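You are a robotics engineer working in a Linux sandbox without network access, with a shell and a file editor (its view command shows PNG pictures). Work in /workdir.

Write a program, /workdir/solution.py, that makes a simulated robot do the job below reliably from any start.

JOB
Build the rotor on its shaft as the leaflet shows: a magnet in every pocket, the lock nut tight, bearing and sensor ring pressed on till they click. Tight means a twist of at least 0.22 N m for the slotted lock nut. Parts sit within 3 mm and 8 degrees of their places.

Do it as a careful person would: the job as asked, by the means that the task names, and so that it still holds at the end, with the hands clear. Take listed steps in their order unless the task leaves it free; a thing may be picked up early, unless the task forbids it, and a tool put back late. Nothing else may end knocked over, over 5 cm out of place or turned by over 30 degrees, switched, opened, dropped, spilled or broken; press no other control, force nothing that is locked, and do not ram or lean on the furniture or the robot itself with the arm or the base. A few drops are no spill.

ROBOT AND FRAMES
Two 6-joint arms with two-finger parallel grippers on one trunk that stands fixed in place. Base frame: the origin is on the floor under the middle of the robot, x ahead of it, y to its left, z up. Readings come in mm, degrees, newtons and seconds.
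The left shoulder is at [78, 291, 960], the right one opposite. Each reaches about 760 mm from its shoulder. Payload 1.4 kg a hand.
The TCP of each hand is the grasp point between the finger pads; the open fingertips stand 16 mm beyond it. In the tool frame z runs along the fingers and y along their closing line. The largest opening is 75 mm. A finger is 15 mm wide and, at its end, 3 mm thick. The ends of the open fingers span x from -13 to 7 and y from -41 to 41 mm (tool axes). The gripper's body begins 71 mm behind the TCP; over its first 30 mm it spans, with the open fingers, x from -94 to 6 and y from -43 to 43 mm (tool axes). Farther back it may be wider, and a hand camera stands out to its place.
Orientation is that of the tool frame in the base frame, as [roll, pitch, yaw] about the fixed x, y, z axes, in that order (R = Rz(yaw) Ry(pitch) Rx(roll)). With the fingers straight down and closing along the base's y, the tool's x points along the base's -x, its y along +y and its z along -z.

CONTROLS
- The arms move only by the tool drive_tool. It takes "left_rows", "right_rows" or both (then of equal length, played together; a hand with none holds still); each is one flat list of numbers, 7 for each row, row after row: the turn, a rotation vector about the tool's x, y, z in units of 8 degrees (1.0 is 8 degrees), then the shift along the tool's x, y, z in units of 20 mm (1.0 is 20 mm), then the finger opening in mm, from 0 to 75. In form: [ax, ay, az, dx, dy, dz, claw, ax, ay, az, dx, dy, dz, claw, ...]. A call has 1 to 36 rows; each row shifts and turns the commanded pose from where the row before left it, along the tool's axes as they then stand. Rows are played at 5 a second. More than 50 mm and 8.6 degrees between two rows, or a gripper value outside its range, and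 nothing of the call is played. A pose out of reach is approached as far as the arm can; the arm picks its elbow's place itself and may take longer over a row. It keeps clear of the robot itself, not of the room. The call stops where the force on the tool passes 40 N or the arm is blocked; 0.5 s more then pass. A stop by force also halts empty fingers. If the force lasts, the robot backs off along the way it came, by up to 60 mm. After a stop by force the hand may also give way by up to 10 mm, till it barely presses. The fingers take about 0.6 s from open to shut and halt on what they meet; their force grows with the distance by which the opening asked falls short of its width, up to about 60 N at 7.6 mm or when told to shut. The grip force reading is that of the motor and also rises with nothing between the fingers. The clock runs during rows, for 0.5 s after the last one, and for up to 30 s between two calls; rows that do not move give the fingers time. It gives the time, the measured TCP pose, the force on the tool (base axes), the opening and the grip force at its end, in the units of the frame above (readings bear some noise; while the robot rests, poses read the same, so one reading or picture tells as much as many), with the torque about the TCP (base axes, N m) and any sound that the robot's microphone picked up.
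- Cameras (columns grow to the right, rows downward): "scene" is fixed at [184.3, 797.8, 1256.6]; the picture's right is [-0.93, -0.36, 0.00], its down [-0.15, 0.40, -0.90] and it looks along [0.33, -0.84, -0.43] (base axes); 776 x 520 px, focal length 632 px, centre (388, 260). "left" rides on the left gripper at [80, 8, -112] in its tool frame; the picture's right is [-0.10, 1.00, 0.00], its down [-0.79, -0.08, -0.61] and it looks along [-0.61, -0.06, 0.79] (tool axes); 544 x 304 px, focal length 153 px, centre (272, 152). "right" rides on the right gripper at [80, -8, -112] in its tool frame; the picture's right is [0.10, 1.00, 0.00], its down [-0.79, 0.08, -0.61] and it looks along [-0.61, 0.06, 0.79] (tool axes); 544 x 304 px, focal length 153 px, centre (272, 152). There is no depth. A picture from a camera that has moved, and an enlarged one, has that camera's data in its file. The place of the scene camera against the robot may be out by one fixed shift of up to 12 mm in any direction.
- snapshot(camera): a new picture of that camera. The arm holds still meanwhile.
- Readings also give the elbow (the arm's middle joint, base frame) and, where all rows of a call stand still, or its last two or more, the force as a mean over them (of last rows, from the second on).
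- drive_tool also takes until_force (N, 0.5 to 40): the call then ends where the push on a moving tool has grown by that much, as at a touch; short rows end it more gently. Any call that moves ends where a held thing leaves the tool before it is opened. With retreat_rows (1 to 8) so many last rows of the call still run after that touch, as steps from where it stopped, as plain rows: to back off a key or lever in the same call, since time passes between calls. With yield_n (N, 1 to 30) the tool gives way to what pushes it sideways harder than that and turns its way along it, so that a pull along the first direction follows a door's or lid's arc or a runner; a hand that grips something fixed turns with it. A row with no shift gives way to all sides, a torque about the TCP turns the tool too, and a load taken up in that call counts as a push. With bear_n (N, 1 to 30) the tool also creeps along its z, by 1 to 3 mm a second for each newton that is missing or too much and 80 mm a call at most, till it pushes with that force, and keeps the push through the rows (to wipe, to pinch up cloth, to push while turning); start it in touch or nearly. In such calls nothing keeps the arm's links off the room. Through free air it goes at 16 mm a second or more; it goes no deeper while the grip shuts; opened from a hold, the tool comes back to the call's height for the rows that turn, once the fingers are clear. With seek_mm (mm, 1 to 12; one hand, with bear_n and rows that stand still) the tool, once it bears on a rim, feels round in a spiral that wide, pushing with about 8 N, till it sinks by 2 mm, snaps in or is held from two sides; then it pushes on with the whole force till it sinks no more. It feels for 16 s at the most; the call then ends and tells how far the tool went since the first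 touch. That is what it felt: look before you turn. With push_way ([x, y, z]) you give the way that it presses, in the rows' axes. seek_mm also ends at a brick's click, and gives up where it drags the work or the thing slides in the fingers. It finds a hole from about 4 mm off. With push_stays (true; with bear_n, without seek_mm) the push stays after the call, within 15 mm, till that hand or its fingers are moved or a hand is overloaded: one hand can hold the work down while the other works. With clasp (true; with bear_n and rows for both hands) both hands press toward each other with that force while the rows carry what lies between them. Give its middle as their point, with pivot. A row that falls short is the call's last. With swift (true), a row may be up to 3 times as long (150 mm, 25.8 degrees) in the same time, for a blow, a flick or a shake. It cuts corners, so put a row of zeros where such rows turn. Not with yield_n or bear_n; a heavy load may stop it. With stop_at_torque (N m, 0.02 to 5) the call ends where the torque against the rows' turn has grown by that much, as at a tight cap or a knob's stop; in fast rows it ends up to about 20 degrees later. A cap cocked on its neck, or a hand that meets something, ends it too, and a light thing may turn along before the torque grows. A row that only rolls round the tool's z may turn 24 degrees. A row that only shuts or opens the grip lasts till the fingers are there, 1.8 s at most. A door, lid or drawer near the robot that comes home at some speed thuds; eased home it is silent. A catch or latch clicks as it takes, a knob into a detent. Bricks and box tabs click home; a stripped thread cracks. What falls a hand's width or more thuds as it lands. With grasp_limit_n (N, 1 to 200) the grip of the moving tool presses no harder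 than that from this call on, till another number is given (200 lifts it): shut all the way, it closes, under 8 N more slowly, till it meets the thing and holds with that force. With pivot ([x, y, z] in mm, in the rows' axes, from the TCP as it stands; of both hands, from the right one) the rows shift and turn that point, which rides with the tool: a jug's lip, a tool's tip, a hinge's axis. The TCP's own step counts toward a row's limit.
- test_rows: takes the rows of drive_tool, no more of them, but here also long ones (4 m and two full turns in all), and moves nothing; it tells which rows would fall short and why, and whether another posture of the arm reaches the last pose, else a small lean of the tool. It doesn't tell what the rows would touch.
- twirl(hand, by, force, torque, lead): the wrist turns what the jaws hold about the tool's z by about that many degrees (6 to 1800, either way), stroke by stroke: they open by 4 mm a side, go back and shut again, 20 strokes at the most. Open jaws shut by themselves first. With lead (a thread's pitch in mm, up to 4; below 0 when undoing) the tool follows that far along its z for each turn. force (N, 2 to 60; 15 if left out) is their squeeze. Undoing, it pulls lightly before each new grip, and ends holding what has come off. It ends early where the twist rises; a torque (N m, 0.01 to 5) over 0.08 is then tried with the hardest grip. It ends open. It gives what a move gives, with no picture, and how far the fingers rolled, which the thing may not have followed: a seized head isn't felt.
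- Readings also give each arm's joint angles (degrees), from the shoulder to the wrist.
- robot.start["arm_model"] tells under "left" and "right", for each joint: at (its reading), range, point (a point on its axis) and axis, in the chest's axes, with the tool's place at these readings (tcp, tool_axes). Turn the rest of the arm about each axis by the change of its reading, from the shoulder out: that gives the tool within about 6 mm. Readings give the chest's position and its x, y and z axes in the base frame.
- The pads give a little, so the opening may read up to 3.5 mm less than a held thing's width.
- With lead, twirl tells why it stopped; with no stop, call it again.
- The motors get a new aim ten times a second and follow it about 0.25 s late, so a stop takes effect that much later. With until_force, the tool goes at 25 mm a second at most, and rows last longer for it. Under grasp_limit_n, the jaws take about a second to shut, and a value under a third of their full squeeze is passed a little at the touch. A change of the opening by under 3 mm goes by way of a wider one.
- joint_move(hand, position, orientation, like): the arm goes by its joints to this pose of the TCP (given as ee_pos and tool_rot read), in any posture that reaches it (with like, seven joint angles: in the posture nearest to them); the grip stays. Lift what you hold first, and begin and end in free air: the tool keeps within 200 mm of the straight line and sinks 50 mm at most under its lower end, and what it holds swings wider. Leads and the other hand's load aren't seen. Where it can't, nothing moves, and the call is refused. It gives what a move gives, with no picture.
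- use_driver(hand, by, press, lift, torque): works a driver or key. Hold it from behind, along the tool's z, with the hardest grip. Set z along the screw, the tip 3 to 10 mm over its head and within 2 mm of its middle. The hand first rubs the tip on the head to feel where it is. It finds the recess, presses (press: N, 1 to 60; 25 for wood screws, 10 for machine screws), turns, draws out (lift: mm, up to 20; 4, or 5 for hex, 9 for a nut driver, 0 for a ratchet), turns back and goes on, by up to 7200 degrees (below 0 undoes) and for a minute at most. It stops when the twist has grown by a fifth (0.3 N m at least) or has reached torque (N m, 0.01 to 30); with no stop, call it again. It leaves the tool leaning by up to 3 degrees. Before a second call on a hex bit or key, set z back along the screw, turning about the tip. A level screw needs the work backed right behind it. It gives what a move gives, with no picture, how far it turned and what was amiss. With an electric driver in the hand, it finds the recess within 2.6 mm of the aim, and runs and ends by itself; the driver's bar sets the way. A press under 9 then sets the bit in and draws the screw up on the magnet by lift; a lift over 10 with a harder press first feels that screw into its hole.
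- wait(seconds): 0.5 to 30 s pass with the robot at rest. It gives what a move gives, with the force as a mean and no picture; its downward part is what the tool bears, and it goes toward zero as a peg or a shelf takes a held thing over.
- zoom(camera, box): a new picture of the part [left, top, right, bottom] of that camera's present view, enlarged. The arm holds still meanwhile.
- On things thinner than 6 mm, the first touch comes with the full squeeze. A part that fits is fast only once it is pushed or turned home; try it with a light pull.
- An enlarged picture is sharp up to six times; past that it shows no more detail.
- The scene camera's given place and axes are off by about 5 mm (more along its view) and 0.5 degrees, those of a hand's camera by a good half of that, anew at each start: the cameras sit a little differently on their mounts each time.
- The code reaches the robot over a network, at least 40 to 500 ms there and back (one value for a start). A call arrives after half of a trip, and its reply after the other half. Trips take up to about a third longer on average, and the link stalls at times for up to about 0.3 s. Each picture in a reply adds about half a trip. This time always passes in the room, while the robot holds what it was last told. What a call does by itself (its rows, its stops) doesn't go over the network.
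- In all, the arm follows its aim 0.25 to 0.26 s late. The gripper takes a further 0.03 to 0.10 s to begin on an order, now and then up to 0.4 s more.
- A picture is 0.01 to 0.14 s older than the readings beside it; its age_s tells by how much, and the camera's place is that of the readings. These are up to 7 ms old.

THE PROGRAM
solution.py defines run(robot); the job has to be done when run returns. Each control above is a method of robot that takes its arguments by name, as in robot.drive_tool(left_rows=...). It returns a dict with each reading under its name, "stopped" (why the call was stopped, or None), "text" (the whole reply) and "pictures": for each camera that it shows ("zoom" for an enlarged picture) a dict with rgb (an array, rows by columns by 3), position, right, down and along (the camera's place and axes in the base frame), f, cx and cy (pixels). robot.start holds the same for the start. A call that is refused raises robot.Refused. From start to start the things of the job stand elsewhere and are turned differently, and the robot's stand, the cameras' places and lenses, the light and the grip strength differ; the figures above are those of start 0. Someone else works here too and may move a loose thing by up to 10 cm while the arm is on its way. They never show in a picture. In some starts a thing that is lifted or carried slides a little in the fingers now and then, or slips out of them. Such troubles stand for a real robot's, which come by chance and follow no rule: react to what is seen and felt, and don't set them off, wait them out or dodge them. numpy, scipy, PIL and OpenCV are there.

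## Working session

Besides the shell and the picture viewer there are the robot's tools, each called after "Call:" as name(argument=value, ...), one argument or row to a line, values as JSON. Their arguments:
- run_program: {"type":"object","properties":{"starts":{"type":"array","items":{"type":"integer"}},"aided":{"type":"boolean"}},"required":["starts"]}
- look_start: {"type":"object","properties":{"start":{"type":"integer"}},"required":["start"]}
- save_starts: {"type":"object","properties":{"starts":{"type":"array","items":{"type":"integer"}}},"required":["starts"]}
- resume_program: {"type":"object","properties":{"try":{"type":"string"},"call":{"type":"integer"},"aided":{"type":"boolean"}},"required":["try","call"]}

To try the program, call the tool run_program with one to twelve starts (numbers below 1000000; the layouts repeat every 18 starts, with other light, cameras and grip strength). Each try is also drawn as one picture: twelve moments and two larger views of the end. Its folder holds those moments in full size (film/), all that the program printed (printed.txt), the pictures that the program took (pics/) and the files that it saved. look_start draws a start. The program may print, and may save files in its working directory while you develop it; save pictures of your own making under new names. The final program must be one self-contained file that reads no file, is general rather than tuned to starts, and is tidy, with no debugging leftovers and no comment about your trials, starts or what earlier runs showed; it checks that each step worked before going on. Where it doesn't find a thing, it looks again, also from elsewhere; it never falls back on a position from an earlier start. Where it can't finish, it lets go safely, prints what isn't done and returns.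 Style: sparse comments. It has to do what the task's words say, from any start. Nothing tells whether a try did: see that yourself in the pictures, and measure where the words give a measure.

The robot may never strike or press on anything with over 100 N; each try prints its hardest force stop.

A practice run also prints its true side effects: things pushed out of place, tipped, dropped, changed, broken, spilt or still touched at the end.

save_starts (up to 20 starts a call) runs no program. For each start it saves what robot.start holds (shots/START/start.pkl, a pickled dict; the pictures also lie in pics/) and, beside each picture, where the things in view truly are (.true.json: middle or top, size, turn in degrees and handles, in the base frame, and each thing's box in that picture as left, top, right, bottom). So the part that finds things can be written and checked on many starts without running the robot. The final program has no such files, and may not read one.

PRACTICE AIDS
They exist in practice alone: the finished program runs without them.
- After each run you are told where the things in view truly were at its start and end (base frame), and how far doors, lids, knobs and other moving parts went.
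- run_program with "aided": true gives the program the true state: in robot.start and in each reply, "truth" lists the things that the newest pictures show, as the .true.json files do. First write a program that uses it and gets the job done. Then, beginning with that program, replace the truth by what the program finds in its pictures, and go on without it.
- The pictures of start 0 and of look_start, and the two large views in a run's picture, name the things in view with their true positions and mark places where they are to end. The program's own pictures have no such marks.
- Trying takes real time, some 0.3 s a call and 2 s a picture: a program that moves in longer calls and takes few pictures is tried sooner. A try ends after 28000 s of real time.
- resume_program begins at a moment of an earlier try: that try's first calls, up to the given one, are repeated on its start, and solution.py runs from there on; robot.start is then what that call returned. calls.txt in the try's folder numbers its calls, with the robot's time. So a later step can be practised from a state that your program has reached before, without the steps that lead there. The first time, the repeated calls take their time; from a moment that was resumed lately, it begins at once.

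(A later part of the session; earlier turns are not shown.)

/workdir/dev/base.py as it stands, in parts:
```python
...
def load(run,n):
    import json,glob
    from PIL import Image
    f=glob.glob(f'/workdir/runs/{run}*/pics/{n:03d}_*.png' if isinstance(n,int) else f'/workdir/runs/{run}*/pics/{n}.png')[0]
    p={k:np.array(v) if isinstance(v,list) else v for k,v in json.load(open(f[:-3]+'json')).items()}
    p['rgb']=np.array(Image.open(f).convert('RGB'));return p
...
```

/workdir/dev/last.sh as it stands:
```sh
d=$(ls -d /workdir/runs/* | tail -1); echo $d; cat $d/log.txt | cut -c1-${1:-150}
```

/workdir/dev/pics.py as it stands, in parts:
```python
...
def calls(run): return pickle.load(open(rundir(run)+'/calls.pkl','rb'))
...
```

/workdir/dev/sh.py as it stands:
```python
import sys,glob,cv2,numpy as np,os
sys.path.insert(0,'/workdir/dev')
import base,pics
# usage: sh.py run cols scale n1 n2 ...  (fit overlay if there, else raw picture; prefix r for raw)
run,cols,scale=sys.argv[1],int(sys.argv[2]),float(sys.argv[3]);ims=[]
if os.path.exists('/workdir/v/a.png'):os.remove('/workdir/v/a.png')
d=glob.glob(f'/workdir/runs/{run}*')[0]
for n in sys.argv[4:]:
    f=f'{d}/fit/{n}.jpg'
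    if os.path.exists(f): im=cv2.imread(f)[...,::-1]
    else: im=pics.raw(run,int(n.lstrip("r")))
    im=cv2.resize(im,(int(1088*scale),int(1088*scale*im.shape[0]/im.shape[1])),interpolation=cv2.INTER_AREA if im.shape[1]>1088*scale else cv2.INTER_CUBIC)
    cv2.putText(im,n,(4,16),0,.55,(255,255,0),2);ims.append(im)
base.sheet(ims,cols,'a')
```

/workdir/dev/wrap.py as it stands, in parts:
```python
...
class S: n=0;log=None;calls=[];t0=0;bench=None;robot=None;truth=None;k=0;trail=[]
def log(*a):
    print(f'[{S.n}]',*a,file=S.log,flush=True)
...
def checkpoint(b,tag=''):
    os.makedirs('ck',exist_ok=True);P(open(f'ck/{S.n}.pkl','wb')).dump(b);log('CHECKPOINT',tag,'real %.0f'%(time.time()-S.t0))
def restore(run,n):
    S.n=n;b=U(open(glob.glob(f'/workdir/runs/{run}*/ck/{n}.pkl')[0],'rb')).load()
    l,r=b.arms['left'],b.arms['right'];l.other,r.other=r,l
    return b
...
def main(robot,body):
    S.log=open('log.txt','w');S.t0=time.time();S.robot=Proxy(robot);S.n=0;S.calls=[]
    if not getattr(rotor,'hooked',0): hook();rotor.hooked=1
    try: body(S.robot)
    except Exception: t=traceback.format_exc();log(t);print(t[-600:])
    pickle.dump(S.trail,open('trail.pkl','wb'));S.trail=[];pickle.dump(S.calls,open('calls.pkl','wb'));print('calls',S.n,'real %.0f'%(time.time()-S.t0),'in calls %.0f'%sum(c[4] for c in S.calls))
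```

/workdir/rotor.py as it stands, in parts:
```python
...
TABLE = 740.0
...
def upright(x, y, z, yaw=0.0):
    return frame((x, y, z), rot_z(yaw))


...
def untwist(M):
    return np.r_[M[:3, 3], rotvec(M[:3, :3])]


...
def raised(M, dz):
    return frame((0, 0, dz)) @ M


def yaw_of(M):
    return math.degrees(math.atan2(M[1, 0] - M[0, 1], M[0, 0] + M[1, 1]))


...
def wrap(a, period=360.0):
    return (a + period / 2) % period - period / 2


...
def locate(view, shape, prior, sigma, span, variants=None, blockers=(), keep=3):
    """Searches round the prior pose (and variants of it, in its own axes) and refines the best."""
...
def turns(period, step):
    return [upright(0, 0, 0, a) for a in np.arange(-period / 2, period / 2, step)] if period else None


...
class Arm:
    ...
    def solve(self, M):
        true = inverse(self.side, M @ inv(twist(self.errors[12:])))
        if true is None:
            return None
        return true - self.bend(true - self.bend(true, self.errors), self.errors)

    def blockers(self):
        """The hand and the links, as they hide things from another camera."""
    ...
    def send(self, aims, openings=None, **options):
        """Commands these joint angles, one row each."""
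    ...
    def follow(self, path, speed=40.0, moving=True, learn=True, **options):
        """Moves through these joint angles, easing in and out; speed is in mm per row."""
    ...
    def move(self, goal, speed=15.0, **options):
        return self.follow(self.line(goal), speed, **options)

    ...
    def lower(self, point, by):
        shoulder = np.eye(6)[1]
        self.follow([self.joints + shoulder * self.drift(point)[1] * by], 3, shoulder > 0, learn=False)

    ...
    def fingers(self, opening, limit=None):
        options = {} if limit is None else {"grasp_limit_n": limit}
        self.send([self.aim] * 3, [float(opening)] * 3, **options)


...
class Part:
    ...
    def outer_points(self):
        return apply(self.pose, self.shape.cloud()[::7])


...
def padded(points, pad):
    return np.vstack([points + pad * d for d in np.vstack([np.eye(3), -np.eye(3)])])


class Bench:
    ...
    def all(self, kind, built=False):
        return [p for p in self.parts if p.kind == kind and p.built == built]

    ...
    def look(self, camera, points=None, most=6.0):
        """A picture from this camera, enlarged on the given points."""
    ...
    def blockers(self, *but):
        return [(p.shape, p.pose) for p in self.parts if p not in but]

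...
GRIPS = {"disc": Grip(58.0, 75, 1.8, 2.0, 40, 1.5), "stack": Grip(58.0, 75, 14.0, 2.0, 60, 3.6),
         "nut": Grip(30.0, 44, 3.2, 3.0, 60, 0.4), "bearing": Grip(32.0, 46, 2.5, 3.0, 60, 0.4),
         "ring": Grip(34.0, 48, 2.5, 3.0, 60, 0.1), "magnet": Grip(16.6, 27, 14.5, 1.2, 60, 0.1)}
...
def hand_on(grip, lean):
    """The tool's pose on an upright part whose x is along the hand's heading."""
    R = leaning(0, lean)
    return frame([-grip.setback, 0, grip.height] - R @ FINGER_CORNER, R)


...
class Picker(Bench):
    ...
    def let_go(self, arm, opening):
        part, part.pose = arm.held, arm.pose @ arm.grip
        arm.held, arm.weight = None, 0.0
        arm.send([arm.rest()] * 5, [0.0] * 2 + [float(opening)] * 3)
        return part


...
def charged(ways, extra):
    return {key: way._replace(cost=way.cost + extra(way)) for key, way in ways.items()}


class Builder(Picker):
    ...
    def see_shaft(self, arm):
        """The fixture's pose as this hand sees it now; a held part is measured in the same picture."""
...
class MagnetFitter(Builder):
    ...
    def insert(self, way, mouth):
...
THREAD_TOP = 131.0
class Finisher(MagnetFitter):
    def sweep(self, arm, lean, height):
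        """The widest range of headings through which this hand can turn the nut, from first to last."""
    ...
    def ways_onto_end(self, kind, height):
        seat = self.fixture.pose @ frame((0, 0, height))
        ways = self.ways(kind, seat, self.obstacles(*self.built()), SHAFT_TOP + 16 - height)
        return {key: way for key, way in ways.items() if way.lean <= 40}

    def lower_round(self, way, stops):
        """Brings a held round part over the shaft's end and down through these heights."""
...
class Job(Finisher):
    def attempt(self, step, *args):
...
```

View /workdir/runs/035_start0/film.png

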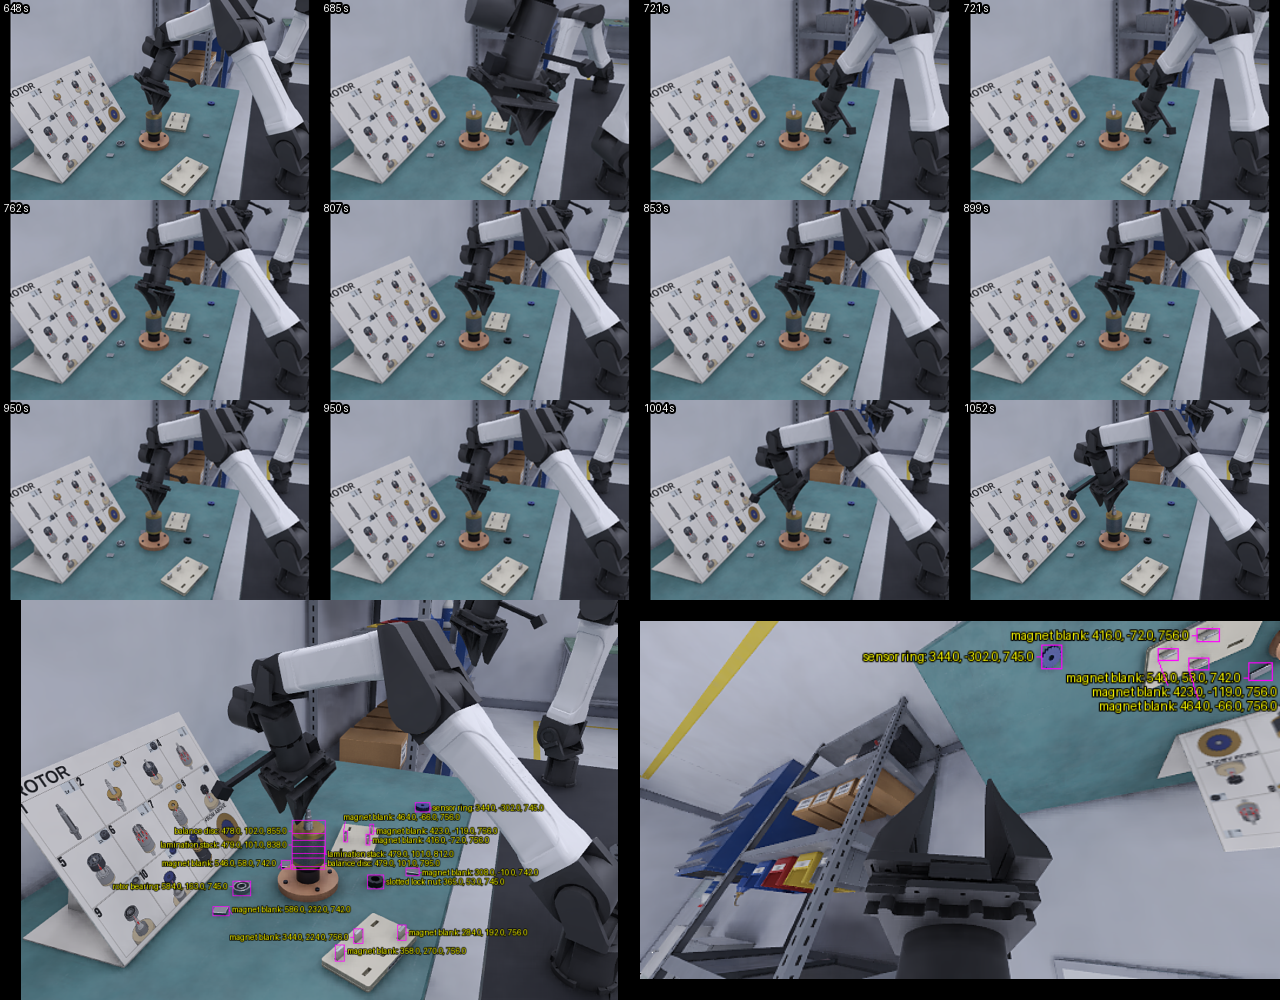

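```bash
cd /workdir
cat > solution.py <<'EOF'
import sys;sys.path.insert(0,'/workdir/dev')
from wrap import *
from rotor import *
import rotor as R
def body(robot):
    b=restore('031',420);b.__class__=Job;nut=b.all('nut')[0]
    for x,y in ((586,232),(546,58),(308,-10)):
        p=Part('ring',upright(x,y,TABLE));p.kind='junk';b.parts.append(p)
    for a in b.arms.values(): a.lag[1][1]=a.lag[-1][1]=1.25
    ways=charged(b.ways_onto_end('nut',THREAD_TOP),lambda w:((w.lean-25)/15)**2)
    way=b.attempt(b.fetch,nut,ways);arm=way.arm
    h0,h1=b.sweep(arm,way.lean,119);h0,h1=h0-10,h1+10;way=way._replace(heading=h0);log(h0,h1,way.lean)
    F=b.lower_round(way,[(158,1.5),(136,1.)])
    for i in range(3):
        arm.lower(arm.grip[:3,3],7);F,_=b.see_shaft(arm);log('low',untwist(inv(F)@nut.pose))
        if (inv(F)@nut.pose)[2,3]<126: break
    z=124.
    G=GRIPS['nut']._replace(height=4.5)
    def path(a,c,z): return [arm.solve(upright(*F[:2,3],F[2,3]+z,h)@hand_on(G,way.lean)) for h in np.linspace(a,c,int(abs(a-c)/5)+2)]
    T=lambda:np.array(arm.reply[arm.side+'_ft_torque']+arm.reply[arm.side+'_contact_force'])
    arm.follow(path(h0,h1,z-4),learn=False);log('T',T())
    b.let_go(arm,44);nut.built=True;last=None;forces=[14,25,40,60];still=0
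    for k in range(22):
        arm.follow(path(h1,h0,z),learn=False)
        v=b.look(arm.side,padded(nut.outer_points(),12))
        f=locate(v,nut.shape,upright(*F[:2,3],F[2,3]+z),[2,2,2,.5,.5,5],4,turns(90,6),b.blockers(nut),6);z1=(inv(F)@f.pose)[2,3]
        tr=[(t['centre'],t['yaw'],t['foot_top_z']) for t in (S.truth or []) if 'nut' in t['name']]
        log('NUT',k,z1,yaw_of(f.pose),tr)
        if tr:
            z=tr[0][0][2]-5.5-TABLE
            if last is not None and z<120.5 and (still or abs(wrap(tr[0][1]-last))<60):
                still+=1
                if still>=len(forces)+1: break
            last=tr[0][1]
        arm.fingers(0,forces[min(still,3)]);log('w',arm.width,arm.reply[arm.side+'_gripper_force'],T())
        if arm.width<20: break
        if still:
            for a,c in itertools.pairwise(np.linspace(h0,h1,7)):
                arm.follow(path(a,c,z),learn=False);log('T',T(),arm.width,(arm.aim-arm.q))
        else:
            arm.follow(path(h0,h1,z-.5),learn=False);log('T',T(),arm.width)
        arm.send([arm.aim]*3,[44.]*3)
    arm.move(raised(arm.pose,45));b.F=F;checkpoint(b)
def run(robot): main(robot,body)
EOF
```

```text
(no output)
```

Call:
resume_program(
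  try="031_start0",
  call=420,
  aided=true,
)

```text
start 0: the program ran to its end; ended at 1131 s after 179 calls; force stops 0; side effects: none; picture: runs/036_start0/film.png
truly, at the start (base frame, mm): balance disc middle [587.0, 90.0, 744.0], turned -92.0 degrees; lamination stack middle [512.0, 292.0, 753.0], turned 83.0 degrees; magnet blank middle [313.0, 284.0, 756.0], turned -18.0 degrees; magnet blank middle [299.0, 238.0, 756.0], turned -18.0 degrees; magnet blank middle [284.0, 192.0, 756.0], turned -18.0 degrees; magnet blank middle [359.0, 269.0, 756.0], turned -18.0 degrees; magnet blank middle [344.0, 224.0, 756.0], turned -18.0 degrees; magnet blank middle [330.0, 178.0, 756.0], turned -18.0 degrees; lamination stack middle [427.0, -228.0, 753.0], turned -92.0 degrees; magnet blank middle [412.0, -28.0, 756.0], turned 7.0 degrees; magnet blank middle [418.0, -75.0, 756.0], turned 7.0 degrees; magnet blank middle [424.0, -123.0, 756.0], turned 7.0 degrees; magnet blank middle [460.0, -22.0, 756.0], turned 7.0 degrees; magnet blank middle [465.0, -69.0, 756.0], turned 7.0 degrees; magnet blank middle [471.0, -117.0, 756.0], turned 7.0 degrees; balance disc middle [301.0, -160.0, 744.0], turned 87.0 degrees
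truly, at the end (base frame, mm): balance disc middle [480.0, 100.0, 795.0], turned -86.0 degrees; lamination stack middle [480.0, 100.0, 838.0], turned -90.0 degrees; magnet blank middle [586.0, 232.0, 742.0], turned 115.0 degrees; magnet blank middle [284.0, 192.0, 756.0], turned -17.0 degrees; magnet blank middle [358.0, 270.0, 756.0], turned -17.0 degrees; magnet blank middle [344.0, 224.0, 756.0], turned -17.0 degrees; lamination stack middle [480.0, 100.0, 812.0], turned -91.0 degrees; magnet blank middle [546.0, 58.0, 742.0], turned -155.0 degrees; magnet blank middle [416.0, -72.0, 756.0], turned 8.0 degrees; magnet blank middle [423.0, -119.0, 756.0], turned 8.0 degrees; magnet blank middle [464.0, -66.0, 756.0], turned 8.0 degrees; magnet blank middle [308.0, -10.0, 742.0], turned -145.0 degrees; balance disc middle [480.0, 100.0, 855.0], turned -91.0 degrees; slotted lock nut middle [480.0, 100.0, 864.0], turned 126.0 degrees; rotor bearing middle [584.0, 163.0, 745.0], turned -121.0 degrees; sensor ring middle [344.0, -302.0, 745.0], turned 83.0 degrees
calls 599 real 1220 in calls 1207
```

```bash
cd /workdir; sh dev/last.sh 150 | grep -v "  mv\|  fit" | tail -85
```

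```text
/workdir/runs/036_start0
[420] PLAN nut 26.4529947893974 right 55 30.0 376.4805182047279 50.0 [360.  60.]
[430] width 27.6
[440] PLAN nut 0.010910508044376585 left 25 30.0 322.60107261993267 -29.428028509451337 False
[450] width 27.7
[452] 64.52144363769607 -115.47855636230393 25
[454] at [  2.42  -0.2  169.39   1.04   0.31 -73.12]
[457] at [  0.04  -2.18 156.87  -0.17   0.15 -73.21]
[461] at [  0.48  -0.51 136.84   0.25  -0.   -73.01]
[463] low [ -0.07  -1.06 130.93  -0.78   0.08 -73.55]
[465] low [ -0.57   0.56 124.52  -0.25   0.55 -72.9 ]
[467] T [-0.07  0.15  0.05 -3.8   0.9  -0.1 ]
[471] NUT 0 124.62767778661942 17.236933352569228 [([480.0, 100.0, 870.0], 18.0, [864.0, 875.0])]
[472] w 28.0 13.4 [ 0.07  0.   -0.03 -3.9   2.7  -0.2 ]
[474] T [-0.07  0.06  0.04 -4.3   0.4  -0.9 ] 28.0
[478] NUT 1 123.9687000248839 18.55785681944088 [([480.0, 100.0, 869.0], -162.0, [864.0, 875.0])]
[479] w 28.2 11.1 [ 0.05  0.04 -0.04 -0.7   2.3   1.8 ]
[481] T [-0.05  0.08  0.05 -4.8   1.6  -1.  ] 28.2
[485] NUT 2 123.51429930773895 18.834240767495714 [([480.0, 100.0, 869.0], 19.0, [863.0, 874.0])]
[486] w 28.7 11.0 [ 0.03  0.01 -0.01 -0.8   1.    1.6 ]
[488] T [ 0.01  0.08  0.07 -2.2  -0.8   0.6 ] 28.7
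[492] NUT 3 122.80876019138316 19.834680756324857 [([480.0, 100.0, 868.0], -160.0, [863.0, 874.0])]
[493] w 28.2 11.2 [ 0.05  0.   -0.02 -2.4   2.2   0.  ]
[495] T [-0.04  0.05  0.1  -4.3   0.6   0.6 ] 28.2
[499] NUT 4 122.3808384141222 20.74406859864511 [([480.0, 100.0, 868.0], 21.0, [862.0, 873.0])]
[500] w 28.5 15.6 [ 0.02 -0.03 -0.02 -3.4   3.1  -0.6 ]
[502] T [-0.01  0.08  0.07 -3.7   0.5   0.  ] 28.5
[506] NUT 5 121.74298413361078 20.775748699376027 [([480.0, 100.0, 867.0], -159.0, [862.0, 873.0])]
[507] w 28.2 12.3 [ 0.02  0.03  0.02 -3.1   2.1  -0.1 ]
[509] T [-0.03  0.1   0.05 -4.4   1.1  -0.8 ] 28.2
[513] NUT 6 121.14567939390338 21.355021408627355 [([480.0, 100.0, 867.0], 21.0, [861.0, 872.0])]
[514] w 28.1 11.3 [ 0.03  0.02  0.02 -1.7   1.9   0.3 ]
[516] T [-0.02  0.09  0.07 -4.2   1.5  -0.2 ] 28.1
[520] NUT 7 120.87051722735953 21.558301468591626 [([480.0, 100.0, 866.0], -158.0, [861.0, 872.0])]
[521] w 28.6 12.0 [ 0.01  0.01  0.   -2.3   2.9   0.8 ]
[523] T [ 0.01  0.07  0.07 -4.1   0.9   0.2 ] 28.5
[527] NUT 8 120.28291024132852 21.52372180280814 [([480.0, 100.0, 866.0], 22.0, [860.0, 871.0])]
[528] w 28.4 11.6 [ 0.09 -0.01  0.01 -1.2   2.3  -0.3 ]
[530] T [ 0.01  0.04  0.06 -4.1   1.6  -1.1 ] 28.3
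[534] NUT 9 119.79104138875914 22.255348393977606 [([480.0, 100.0, 865.0], -158.0, [860.0, 871.0])]
[535] w 28.2 11.5 [ 0.02  0.06  0.01 -1.5   1.7   0.  ]
[537] T [ 0.01  0.1   0.05 -4.4   1.4   0.2 ] 28.2
[541] NUT 10 119.25690813311246 22.199937147966427 [([480.0, 100.0, 865.0], 22.0, [859.0, 870.0])]
[542] w 28.4 10.4 [ 0.04  0.06  0.01 -3.    1.1   0.3 ]
[544] T [ 0.06  0.03  0.13 -5.    0.7   0.5 ] 28.4
[548] NUT 11 118.83754151039011 22.28137836399454 [([480.0, 100.0, 864.0], -157.0, [859.0, 870.0])]
[549] w 28.6 11.4 [ 0.03 -0.02  0.   -2.2   2.4  -0.2 ]
[550] TEXT drive_tool stopped in row 27 (left hand): the held thing left the tool; the commanded pose is now the measured one | left joints allow a tu
[550] T [-0.03  0.06 -0.04  3.6   0.3   3.4 ] 0.2
[554] NUT 12 118.7175150263929 8.73329268594512 [([480.0, 100.0, 864.0], -172.0, [859.0, 870.0])]
[555] w 28.8 21.2 [ 0.02 -0.01  0.02 -2.6   2.3   1.7 ]
[556] T [ 0.05  0.05  0.42  2.8  -3.7   1.9 ] 28.3 [ 0.54 -1.6   0.24 -1.   -1.21 -4.44]
[557] T [ 0.01  0.04  0.33  1.9  -2.6  -1.1 ] 28.3 [ 0.65 -1.47  0.15 -1.06 -1.63 -3.44]
[558] T [ 0.02  0.08  0.32  2.1  -1.4   0.3 ] 28.2 [ 0.63 -1.56  0.27 -0.87 -2.13 -3.84]
[559] T [-0.07 -0.03  0.32 -2.8   1.7   0.  ] 28.1 [ 0.8   2.06 -2.38  3.4  -1.73 -3.92]
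[560] T [ 0.01  0.    0.22 -4.1  -0.3   0.  ] 27.9 [ 1.06  2.   -2.18  3.78  0.12 -3.65]
[561] T [ 0.07 -0.02  0.   -6.6  -2.9   0.1 ] 2.0 [ 1.41  2.8  -2.56  2.54  4.62 -2.07]
[565] NUT 13 118.60564788038175 -8.800727561852284 [([480.0, 100.0, 864.0], 172.0, [859.0, 870.0])]
[566] w 28.4 35.1 [ 0.03 -0.04 -0.04 -3.1   1.7   0.2 ]
[567] T [ 0.    0.09  0.57  3.1  -3.3   0.6 ] 28.6 [ 0.44 -1.96  0.88 -1.77 -0.9  -5.35]
[568] T [ 0.04  0.08  0.43  2.8  -2.8   0.4 ] 28.2 [ 0.48 -1.74  0.51 -1.17 -1.62 -4.29]
[569] T [ 0.07  0.09  0.32  3.6  -2.   -1.1 ] 28.1 [ 0.68 -1.49  0.07 -0.43 -2.18 -3.81]
[570] T [-0.01 -0.01  0.46 -3.8   1.5  -0.4 ] 28.1 [ 0.52  2.26 -2.66  2.87 -1.82 -4.56]
[571] T [-0.03  0.04  0.36 -3.4   0.6  -0.3 ] 28.1 [ 0.71  2.11 -2.35  3.58  0.06 -4.1 ]
[572] T [-0.03  0.07  0.32 -4.7   1.1  -0.5 ] 28.3 [ 0.46  2.57 -2.71  2.81  1.54 -3.59]
[576] NUT 14 118.63247912854081 -36.790599980715875 [([480.0, 100.0, 864.0], 142.0, [859.0, 870.0])]
[577] w 28.0 60.1 [ 0.03 -0.09 -0.01 -2.4   3.3   0.4 ]
[578] T [ 0.02  0.13  0.51  4.6  -2.8   1.3 ] 28.2 [ 0.43 -1.68  0.55 -1.49 -0.64 -4.97]
[579] T [ 0.07  0.12  0.54  2.5  -2.6  -0.2 ] 27.9 [ 0.52 -1.44  0.11 -1.06 -1.59 -4.86]
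[580] T [ 0.06  0.09  0.76  4.4  -2.5  -1.  ] 28.4 [ 0.6  -1.29 -0.13 -0.6  -2.6  -6.24]
[581] T [ 0.03  0.02  0.85 -4.3   1.1  -0.2 ] 28.4 [ 0.45  2.27 -2.52  2.38 -2.45 -6.71]
[582] T [ 0.09 -0.03  0.86 -3.7   0.8   0.4 ] 28.4 [ 0.39  2.59 -2.92  3.36 -1.69 -6.67]
[583] T [-0.13 -0.25  0.78 -6.6   1.5  -0.2 ] 28.5 [ 0.23  2.55 -2.63  3.2   1.47 -6.36]
[587] NUT 15 118.71214289358193 -43.07906986052567 [([480.0, 100.0, 864.0], 136.0, [859.0, 870.0])]
[588] w 28.4 60.2 [-0.01 -0.12 -0.02 -4.4   4.9  -0.8 ]
[589] T [ 0.16  0.33  1.21  2.3  -4.4   0.1 ] 28.3 [ 0.42 -2.03  1.1  -2.48 -0.84 -8.08]
[590] T [ 0.17  0.23  1.15  3.3  -4.2   0.  ] 28.4 [ 0.5  -1.75  0.43 -0.9  -2.74 -8.06]
[591] T [ 0.28  0.09  1.24  3.3  -4.6   0.4 ] 27.5 [ 0.67 -1.89  0.34  1.21 -3.91 -8.56]
[592] TEXT drive_tool stopped in row 10 (left hand): the held thing left the tool; the commanded pose is now the measured one | left joints allow a tu
[592] T [ 0.    0.04  0.    0.4  -0.4   0.7 ] 0.3 [0. 0. 0. 0. 0. 0.]
[593] T [ 0.06 -0.03  0.03 -4.8  -2.5   1.  ] 0.3 [ 1.21  2.43 -1.39  3.8   1.66 -1.97]
[594] T [ 0.04 -0.04  0.05 -5.8  -2.8   1.8 ] 0.3 [ 1.44  3.03 -2.08  2.79  4.9  -1.84]
[598] NUT 16 118.52780910592514 35.780644348462864 [([480.0, 100.0, 864.0], 126.0, [859.0, 870.0])]
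[599] CHECKPOINT  real 1220
```

```bash
cd /workdir
python3 - <<'EOF'
import pickle,glob
c=pickle.load(open(glob.glob('/workdir/runs/036*/calls.pkl')[0],'rb'))
t=None
for n,name,k,e,dt in c:
    if t and (440<n<492): print(n,name,len(k.get('left_rows',k.get('right_rows',[])))//7,'sim %.1f real %.1f'%(e['time_s']-t,dt),end=' | ')
    t=e['time_s']
print();print(c[-30][3]['text'])
EOF
cat > solution.py <<'EOF'
import time,os
def run(robot):
    t=time.time()
    for i in range(3): robot.wait(seconds=5)
    robot.snapshot(camera='scene')
    print('%.0f %.0f'%(t%10000,time.time()%10000),os.getpid(),os.cpu_count())
EOF
```

```text
Traceback (most recent call last):
  File "<stdin>", line 6, in <module>
KeyError: 'time_s'
```

Call:
run_program(
  starts=[0,1,2,3,4,5],
)

```text
start 0: the program ran to its end; ended at 17 s after 4 calls; force stops 0; side effects: none; picture: runs/037_start0/film.png
truly, at the start (base frame, mm): balance disc middle [587.0, 90.0, 744.0], turned -92.0 degrees; lamination stack middle [512.0, 292.0, 753.0], turned 83.0 degrees; magnet blank middle [313.0, 284.0, 756.0], turned -18.0 degrees; magnet blank middle [299.0, 238.0, 756.0], turned -18.0 degrees; magnet blank middle [284.0, 192.0, 756.0], turned -18.0 degrees; magnet blank middle [359.0, 269.0, 756.0], turned -18.0 degrees; magnet blank middle [344.0, 224.0, 756.0], turned -18.0 degrees; magnet blank middle [330.0, 178.0, 756.0], turned -18.0 degrees; lamination stack middle [427.0, -228.0, 753.0], turned -92.0 degrees; magnet blank middle [412.0, -28.0, 756.0], turned 7.0 degrees; magnet blank middle [418.0, -75.0, 756.0], turned 7.0 degrees; magnet blank middle [424.0, -123.0, 756.0], turned 7.0 degrees; magnet blank middle [460.0, -22.0, 756.0], turned 7.0 degrees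; magnet blank middle [465.0, -69.0, 756.0], turned 7.0 degrees; magnet blank middle [471.0, -117.0, 756.0], turned 7.0 degrees; balance disc middle [301.0, -160.0, 744.0], turned 87.0 degrees
truly, at the end (base frame, mm): balance disc middle [587.0, 90.0, 744.0], turned -92.0 degrees; lamination stack middle [512.0, 292.0, 753.0], turned 83.0 degrees; magnet blank middle [313.0, 284.0, 756.0], turned -18.0 degrees; magnet blank middle [299.0, 238.0, 756.0], turned -18.0 degrees; magnet blank middle [284.0, 192.0, 756.0], turned -18.0 degrees; magnet blank middle [359.0, 269.0, 756.0], turned -18.0 degrees; magnet blank middle [344.0, 224.0, 756.0], turned -18.0 degrees; magnet blank middle [330.0, 178.0, 756.0], turned -18.0 degrees; lamination stack middle [427.0, -228.0, 753.0], turned -92.0 degrees; magnet blank middle [412.0, -28.0, 756.0], turned 7.0 degrees; magnet blank middle [418.0, -75.0, 756.0], turned 7.0 degrees; magnet blank middle [424.0, -123.0, 756.0], turned 7.0 degrees; magnet blank middle [460.0, -22.0, 756.0], turned 7.0 degrees; magnet blank middle [465.0, -69.0, 756.0], turned 7.0 degrees; magnet blank middle [471.0, -117.0, 756.0], turned 7.0 degrees; balance disc middle [301.0, -160.0, 744.0], turned 87.0 degrees
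1449 1464 5175 2

start 1: the program ran to its end; ended at 17 s after 4 calls; force stops 0; side effects: none; picture: runs/037_start1/film.png
truly, at the start (base frame, mm): balance disc middle [519.0, 290.0, 744.0], turned 81.0 degrees; lamination stack middle [505.0, 190.0, 753.0], turned 72.0 degrees; magnet blank middle [303.0, 133.0, 756.0], turned 19.0 degrees; magnet blank middle [318.0, 87.0, 756.0], turned 19.0 degrees; magnet blank middle [334.0, 42.0, 756.0], turned 19.0 degrees; magnet blank middle [348.0, 148.0, 756.0], turned 19.0 degrees; magnet blank middle [364.0, 103.0, 756.0], turned 19.0 degrees; magnet blank middle [380.0, 58.0, 756.0], turned 19.0 degrees; lamination stack middle [491.0, -112.0, 753.0], turned -104.0 degrees; magnet blank middle [447.0, -202.0, 756.0], turned 3.0 degrees; magnet blank middle [449.0, -250.0, 756.0], turned 3.0 degrees; magnet blank middle [451.0, -298.0, 756.0], turned 3.0 degrees; magnet blank middle [494.0, -200.0, 756.0], turned 3.0 degrees; magnet blank middle [497.0, -248.0, 756.0], turned 3.0 degrees; magnet blank middle [499.0, -296.0, 756.0], turned 3.0 degrees; balance disc middle [328.0, -216.0, 744.0], turned 120.0 degrees
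truly, at the end (base frame, mm): balance disc middle [519.0, 290.0, 744.0], turned 81.0 degrees; lamination stack middle [505.0, 190.0, 753.0], turned 72.0 degrees; magnet blank middle [303.0, 133.0, 756.0], turned 19.0 degrees; magnet blank middle [318.0, 87.0, 756.0], turned 19.0 degrees; magnet blank middle [334.0, 42.0, 756.0], turned 19.0 degrees; magnet blank middle [348.0, 148.0, 756.0], turned 19.0 degrees; magnet blank middle [364.0, 103.0, 756.0], turned 19.0 degrees; magnet blank middle [380.0, 58.0, 756.0], turned 19.0 degrees; lamination stack middle [491.0, -112.0, 753.0], turned -104.0 degrees; magnet blank middle [447.0, -202.0, 756.0], turned 3.0 degrees; magnet blank middle [449.0, -250.0, 756.0], turned 3.0 degrees; magnet blank middle [451.0, -298.0, 756.0], turned 3.0 degrees; magnet blank middle [494.0, -200.0, 756.0], turned 3.0 degrees; magnet blank middle [497.0, -248.0, 756.0], turned 3.0 degrees; magnet blank middle [499.0, -296.0, 756.0], turned 3.0 degrees; balance disc middle [328.0, -216.0, 744.0], turned 120.0 degrees
1419 1435 5130 2

start 2: the program ran to its end; ended at 18 s after 4 calls; force stops 0; side effects: none; picture: runs/037_start2/film.png
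truly, at the start (base frame, mm): balance disc middle [505.0, 477.0, 744.0], turned -70.0 degrees; lamination stack middle [545.0, 281.0, 753.0], turned -167.0 degrees; magnet blank middle [395.0, 253.0, 756.0], turned -8.0 degrees; magnet blank middle [456.0, 342.0, 756.0], turned -8.0 degrees; magnet blank middle [449.0, 294.0, 756.0], turned -8.0 degrees; magnet blank middle [443.0, 247.0, 756.0], turned -8.0 degrees; lamination stack middle [392.0, 134.0, 753.0], turned 71.0 degrees; magnet blank middle [420.0, -72.0, 756.0], turned 5.0 degrees; magnet blank middle [424.0, -119.0, 756.0], turned 5.0 degrees; magnet blank middle [428.0, -167.0, 756.0], turned 5.0 degrees; magnet blank middle [468.0, -67.0, 756.0], turned 5.0 degrees; magnet blank middle [472.0, -115.0, 756.0], turned 5.0 degrees; magnet blank middle [476.0, -163.0, 756.0], turned 5.0 degrees; balance disc middle [580.0, -76.0, 744.0], turned -178.0 degrees; slotted lock nut middle [748.0, -154.0, 745.0], turned 20.0 degrees; rotor bearing middle [325.0, 252.0, 745.0], turned -152.0 degrees
truly, at the end (base frame, mm): balance disc middle [505.0, 477.0, 744.0], turned -70.0 degrees; lamination stack middle [545.0, 281.0, 753.0], turned -167.0 degrees; magnet blank middle [395.0, 253.0, 756.0], turned -8.0 degrees; magnet blank middle [456.0, 342.0, 756.0], turned -8.0 degrees; magnet blank middle [449.0, 294.0, 756.0], turned -8.0 degrees; magnet blank middle [443.0, 247.0, 756.0], turned -8.0 degrees; lamination stack middle [392.0, 134.0, 753.0], turned 71.0 degrees; magnet blank middle [420.0, -72.0, 756.0], turned 5.0 degrees; magnet blank middle [424.0, -119.0, 756.0], turned 5.0 degrees; magnet blank middle [428.0, -167.0, 756.0], turned 5.0 degrees; magnet blank middle [468.0, -67.0,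 756.0], turned 5.0 degrees; magnet blank middle [472.0, -115.0, 756.0], turned 5.0 degrees; magnet blank middle [476.0, -163.0, 756.0], turned 5.0 degrees; balance disc middle [580.0, -76.0, 744.0], turned -178.0 degrees; slotted lock nut middle [748.0, -154.0, 745.0], turned 20.0 degrees; rotor bearing middle [325.0, 252.0, 745.0], turned -152.0 degrees
1419 1436 5108 2

start 3: the program ran to its end; ended at 18 s after 4 calls; force stops 0; side effects: none; picture: runs/037_start3/film.png
truly, at the start (base frame, mm): balance disc middle [495.0, 206.0, 744.0], turned -170.0 degrees; lamination stack middle [411.0, 492.0, 753.0], turned 11.0 degrees; magnet blank middle [293.0, 264.0, 756.0], turned 37.0 degrees; magnet blank middle [322.0, 226.0, 756.0], turned 37.0 degrees; magnet blank middle [350.0, 187.0, 756.0], turned 37.0 degrees; magnet blank middle [332.0, 293.0, 756.0], turned 37.0 degrees; magnet blank middle [360.0, 254.0, 756.0], turned 37.0 degrees; magnet blank middle [389.0, 216.0, 756.0], turned 37.0 degrees; lamination stack middle [469.0, -241.0, 753.0], turned -106.0 degrees; magnet blank middle [404.0, -57.0, 756.0], turned -16.0 degrees; magnet blank middle [391.0, -103.0, 756.0], turned -16.0 degrees; magnet blank middle [378.0, -149.0, 756.0], turned -16.0 degrees; magnet blank middle [450.0, -70.0, 756.0], turned -16.0 degrees; magnet blank middle [437.0, -116.0, 756.0], turned -16.0 degrees; magnet blank middle [424.0, -162.0, 756.0], turned -16.0 degrees; balance disc middle [360.0, 43.0, 744.0], turned 133.0 degrees
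truly, at the end (base frame, mm): balance disc middle [495.0, 206.0, 744.0], turned -170.0 degrees; lamination stack middle [411.0, 492.0, 753.0], turned 11.0 degrees; magnet blank middle [293.0, 264.0, 756.0], turned 37.0 degrees; magnet blank middle [322.0, 226.0, 756.0], turned 37.0 degrees; magnet blank middle [350.0, 187.0, 756.0], turned 37.0 degrees; magnet blank middle [332.0, 293.0, 756.0], turned 37.0 degrees; magnet blank middle [360.0, 254.0, 756.0], turned 37.0 degrees; magnet blank middle [389.0, 216.0, 756.0], turned 37.0 degrees; lamination stack middle [469.0, -241.0, 753.0], turned -106.0 degrees; magnet blank middle [404.0, -57.0, 756.0], turned -16.0 degrees; magnet blank middle [391.0, -103.0, 756.0], turned -16.0 degrees; magnet blank middle [378.0, -149.0, 756.0], turned -16.0 degrees; magnet blank middle [450.0, -70.0, 756.0], turned -16.0 degrees; magnet blank middle [437.0, -116.0, 756.0], turned -16.0 degrees; magnet blank middle [424.0, -162.0, 756.0], turned -16.0 degrees; balance disc middle [360.0, 43.0, 744.0], turned 133.0 degrees
1450 1465 5183 2

start 4: the program ran to its end; ended at 17 s after 4 calls; force stops 0; side effects: none; picture: runs/037_start4/film.png
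truly, at the start (base frame, mm): balance disc middle [412.0, 336.0, 744.0], turned 146.0 degrees; lamination stack middle [439.0, 84.0, 753.0], turned 82.0 degrees; magnet blank middle [520.0, 287.0, 756.0], turned 36.0 degrees; magnet blank middle [548.0, 248.0, 756.0], turned 36.0 degrees; magnet blank middle [576.0, 209.0, 756.0], turned 36.0 degrees; magnet blank middle [559.0, 315.0, 756.0], turned 36.0 degrees; magnet blank middle [587.0, 276.0, 756.0], turned 36.0 degrees; magnet blank middle [615.0, 237.0, 756.0], turned 36.0 degrees; lamination stack middle [585.0, 122.0, 753.0], turned 75.0 degrees; magnet blank middle [371.0, -67.0, 756.0], turned -9.0 degrees; magnet blank middle [364.0, -114.0, 756.0], turned -9.0 degrees; magnet blank middle [357.0, -162.0, 756.0], turned -9.0 degrees; magnet blank middle [419.0, -74.0, 756.0], turned -9.0 degrees; magnet blank middle [412.0, -122.0, 756.0], turned -9.0 degrees; magnet blank middle [404.0, -169.0, 756.0], turned -9.0 degrees; balance disc middle [524.0, -189.0, 744.0], turned -140.0 degrees
truly, at the end (base frame, mm): balance disc middle [412.0, 336.0, 744.0], turned 146.0 degrees; lamination stack middle [439.0, 84.0, 753.0], turned 82.0 degrees; magnet blank middle [520.0, 287.0, 756.0], turned 36.0 degrees; magnet blank middle [548.0, 248.0, 756.0], turned 36.0 degrees; magnet blank middle [576.0, 209.0, 756.0], turned 36.0 degrees; magnet blank middle [559.0, 315.0, 756.0], turned 36.0 degrees; magnet blank middle [587.0, 276.0, 756.0], turned 36.0 degrees; magnet blank middle [615.0, 237.0, 756.0], turned 36.0 degrees; lamination stack middle [585.0, 122.0, 753.0], turned 75.0 degrees; magnet blank middle [371.0, -67.0, 756.0], turned -9.0 degrees; magnet blank middle [364.0, -114.0, 756.0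], turned -9.0 degrees; magnet blank middle [357.0, -162.0, 756.0], turned -9.0 degrees; magnet blank middle [419.0, -74.0, 756.0], turned -9.0 degrees; magnet blank middle [412.0, -122.0, 756.0], turned -9.0 degrees; magnet blank middle [404.0, -169.0, 756.0], turned -9.0 degrees; balance disc middle [524.0, -189.0, 744.0], turned -140.0 degrees
1419 1435 5123 2

start 5: the program ran to its end; ended at 18 s after 4 calls; force stops 0; side effects: none; picture: runs/037_start5/film.png
truly, at the start (base frame, mm): balance disc middle [591.0, 152.0, 744.0], turned 30.0 degrees; lamination stack middle [686.0, -100.0, 753.0], turned -161.0 degrees; magnet blank middle [454.0, 186.0, 756.0], turned -35.0 degrees; magnet blank middle [426.0, 146.0, 756.0], turned -35.0 degrees; magnet blank middle [399.0, 107.0, 756.0], turned -35.0 degrees; magnet blank middle [493.0, 158.0, 756.0], turned -35.0 degrees; magnet blank middle [466.0, 119.0, 756.0], turned -35.0 degrees; magnet blank middle [439.0, 80.0, 756.0], turned -35.0 degrees; lamination stack middle [378.0, -175.0, 753.0], turned 26.0 degrees; magnet blank middle [440.0, -295.0, 756.0], turned 14.0 degrees; magnet blank middle [452.0, -342.0, 756.0], turned 14.0 degrees; magnet blank middle [464.0, -388.0, 756.0], turned 14.0 degrees; magnet blank middle [487.0, -283.0, 756.0], turned 14.0 degrees; magnet blank middle [499.0, -330.0, 756.0], turned 14.0 degrees; magnet blank middle [510.0, -377.0, 756.0], turned 14.0 degrees; balance disc middle [638.0, -260.0, 744.0], turned 25.0 degrees
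truly, at the end (base frame, mm): balance disc middle [591.0, 152.0, 744.0], turned 30.0 degrees; lamination stack middle [686.0, -100.0, 753.0], turned -161.0 degrees; magnet blank middle [454.0, 186.0, 756.0], turned -35.0 degrees; magnet blank middle [426.0, 146.0, 756.0], turned -35.0 degrees; magnet blank middle [399.0, 107.0, 756.0], turned -35.0 degrees; magnet blank middle [493.0, 158.0, 756.0], turned -35.0 degrees; magnet blank middle [466.0, 119.0, 756.0], turned -35.0 degrees; magnet blank middle [439.0, 80.0, 756.0], turned -35.0 degrees; lamination stack middle [378.0, -175.0, 753.0], turned 26.0 degrees; magnet blank middle [440.0, -295.0, 756.0], turned 14.0 degrees; magnet blank middle [452.0, -342.0, 756.0], turned 14.0 degrees; magnet blank middle [464.0, -388.0, 756.0], turned 14.0 degrees; magnet blank middle [487.0, -283.0, 756.0], turned 14.0 degrees; magnet blank middle [499.0, -330.0, 756.0], turned 14.0 degrees; magnet blank middle [510.0, -377.0, 756.0], turned 14.0 degrees; balance disc middle [638.0, -260.0, 744.0], turned 25.0 degrees
1419 1437 5126 2
```

```bash
cd /workdir
python3 - <<'EOF'
import pickle,glob
c=pickle.load(open(glob.glob('/workdir/runs/036*/calls.pkl')[0],'rb'))
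t=None
print(c[-30][3].keys())
for n,name,k,e,dt in c:
    if 'time_s' not in e: print(n,name,'real %.1f'%dt,end=' | ') if 450<n<492 else 0; continue
    if t and (450<n<492): print(n,name,len(k.get('left_rows',k.get('right_rows',[])))//7,'sim %.1f real %.1f'%(e['time_s']-t,dt),end=' | ')
    t=e['time_s']
print();print(c[-30][3]['text'])
EOF
python3 dev/sh.py 036 3 0.5 r471 r520 r548 r554 471 465
```

```text
dict_keys(['stopped', 'text', 'time_s', 'left_ee_pos', 'left_tool_rot', 'left_contact_force', 'left_mean force', 'left_ft_torque', 'left_gripper_width', 'left_gripper_force', 'left_joint angles', 'left_elbow', 'right_ee_pos', 'right_tool_rot', 'right_contact_force', 'right_mean force', 'right_ft_torque', 'right_gripper_width', 'right_gripper_force', 'right_joint angles', 'right_elbow', "left joints allow a turn about the tool's z of", 'chest position', 'chest axes', 'truth'])
451 drive_tool 7 sim 2.0 real 3.2 | 452 zoom real 1.6 | 453 drive_tool 29 sim 6.8 real 10.4 | 454 zoom real 1.1 | 455 drive_tool 6 sim 2.1 real 3.7 | 456 drive_tool 5 sim 1.6 real 3.1 | 457 zoom real 1.2 | 458 drive_tool 7 sim 2.4 real 4.9 | 459 drive_tool 4 sim 1.4 real 3.3 | 460 drive_tool 4 sim 1.4 real 3.2 | 461 zoom real 1.1 | 462 drive_tool 7 sim 2.3 real 3.9 | 463 zoom real 1.3 | 464 drive_tool 7 sim 2.3 real 6.4 | 465 zoom real 1.2 | 466 drive_tool 36 sim 8.1 real 27.1 | 467 drive_tool 1 sim 0.8 real 2.1 | 468 drive_tool 5 sim 1.6 real 3.0 | 469 drive_tool 36 sim 7.8 real 9.1 | 470 drive_tool 1 sim 1.0 real 1.8 | 471 zoom real 0.8 | 472 drive_tool 3 sim 2.5 real 5.4 | 473 drive_tool 36 sim 7.8 real 20.9 | 474 drive_tool 1 sim 0.8 real 2.3 | 475 drive_tool 3 sim 1.5 real 2.7 | 476 drive_tool 36 sim 7.8 real 7.8 | 477 drive_tool 1 sim 0.8 real 0.8 | 478 zoom real 1.0 | 479 drive_tool 3 sim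 2.7 real 6.0 | 480 drive_tool 36 sim 7.9 real 22.4 | 481 drive_tool 1 sim 0.8 real 2.1 | 482 drive_tool 3 sim 1.4 real 2.1 | 483 drive_tool 36 sim 8.0 real 7.9 | 484 drive_tool 1 sim 0.8 real 1.7 | 485 zoom real 0.9 | 486 drive_tool 3 sim 2.8 real 5.5 | 487 drive_tool 36 sim 7.8 real 25.5 | 488 drive_tool 1 sim 0.8 real 3.0 | 489 drive_tool 3 sim 1.5 real 2.8 | 490 drive_tool 36 sim 7.9 real 9.3 | 491 drive_tool 1 sim 0.8 real 1.4 | 
time_s: 1057.9
left_ee_pos: [482.6, 100.7, 878.6]
left_tool_rot: [176.7, 27.2, 118.4]
left_contact_force: [-3.8, 1.5, -0.4]
left_mean force: [-4.06, 1.12, 0.18]
left_ft_torque: [-0.01, -0.01, 0.46]
left_gripper_width: 28.1
left_gripper_force: 33.8
left_joint angles: [23.4, 32.0, 0.0, 87.8, 36.3, 76.3, -34.5]
left_elbow: [207.8, 235.3, 1185.5]
right_ee_pos: [248.8, -437.9, 1048.9]
right_tool_rot: [-179.2, 17.3, 143.2]
right_contact_force: [-0.8, 0.3, -0.7]
right_mean force: [-0.23, 0.08, -0.07]
right_ft_torque: [0.0, -0.01, -0.02]
right_gripper_width: 43.6
right_gripper_force: 0.0
right_joint angles: [-35.5, -12.5, 0.0, 99.3, 75.9, 91.2, 1.2]
right_elbow: [32.5, -280.4, 1218.4]
left joints allow a turn about the tool's z of: [80.0, -160.0]
chest position: [-0.2, 0.1, 959.9]
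chest axes: [[1.0, 0.0, 0.0], [0.0, 1.0, 0.0], [0.0, 0.0, 1.0]]
```

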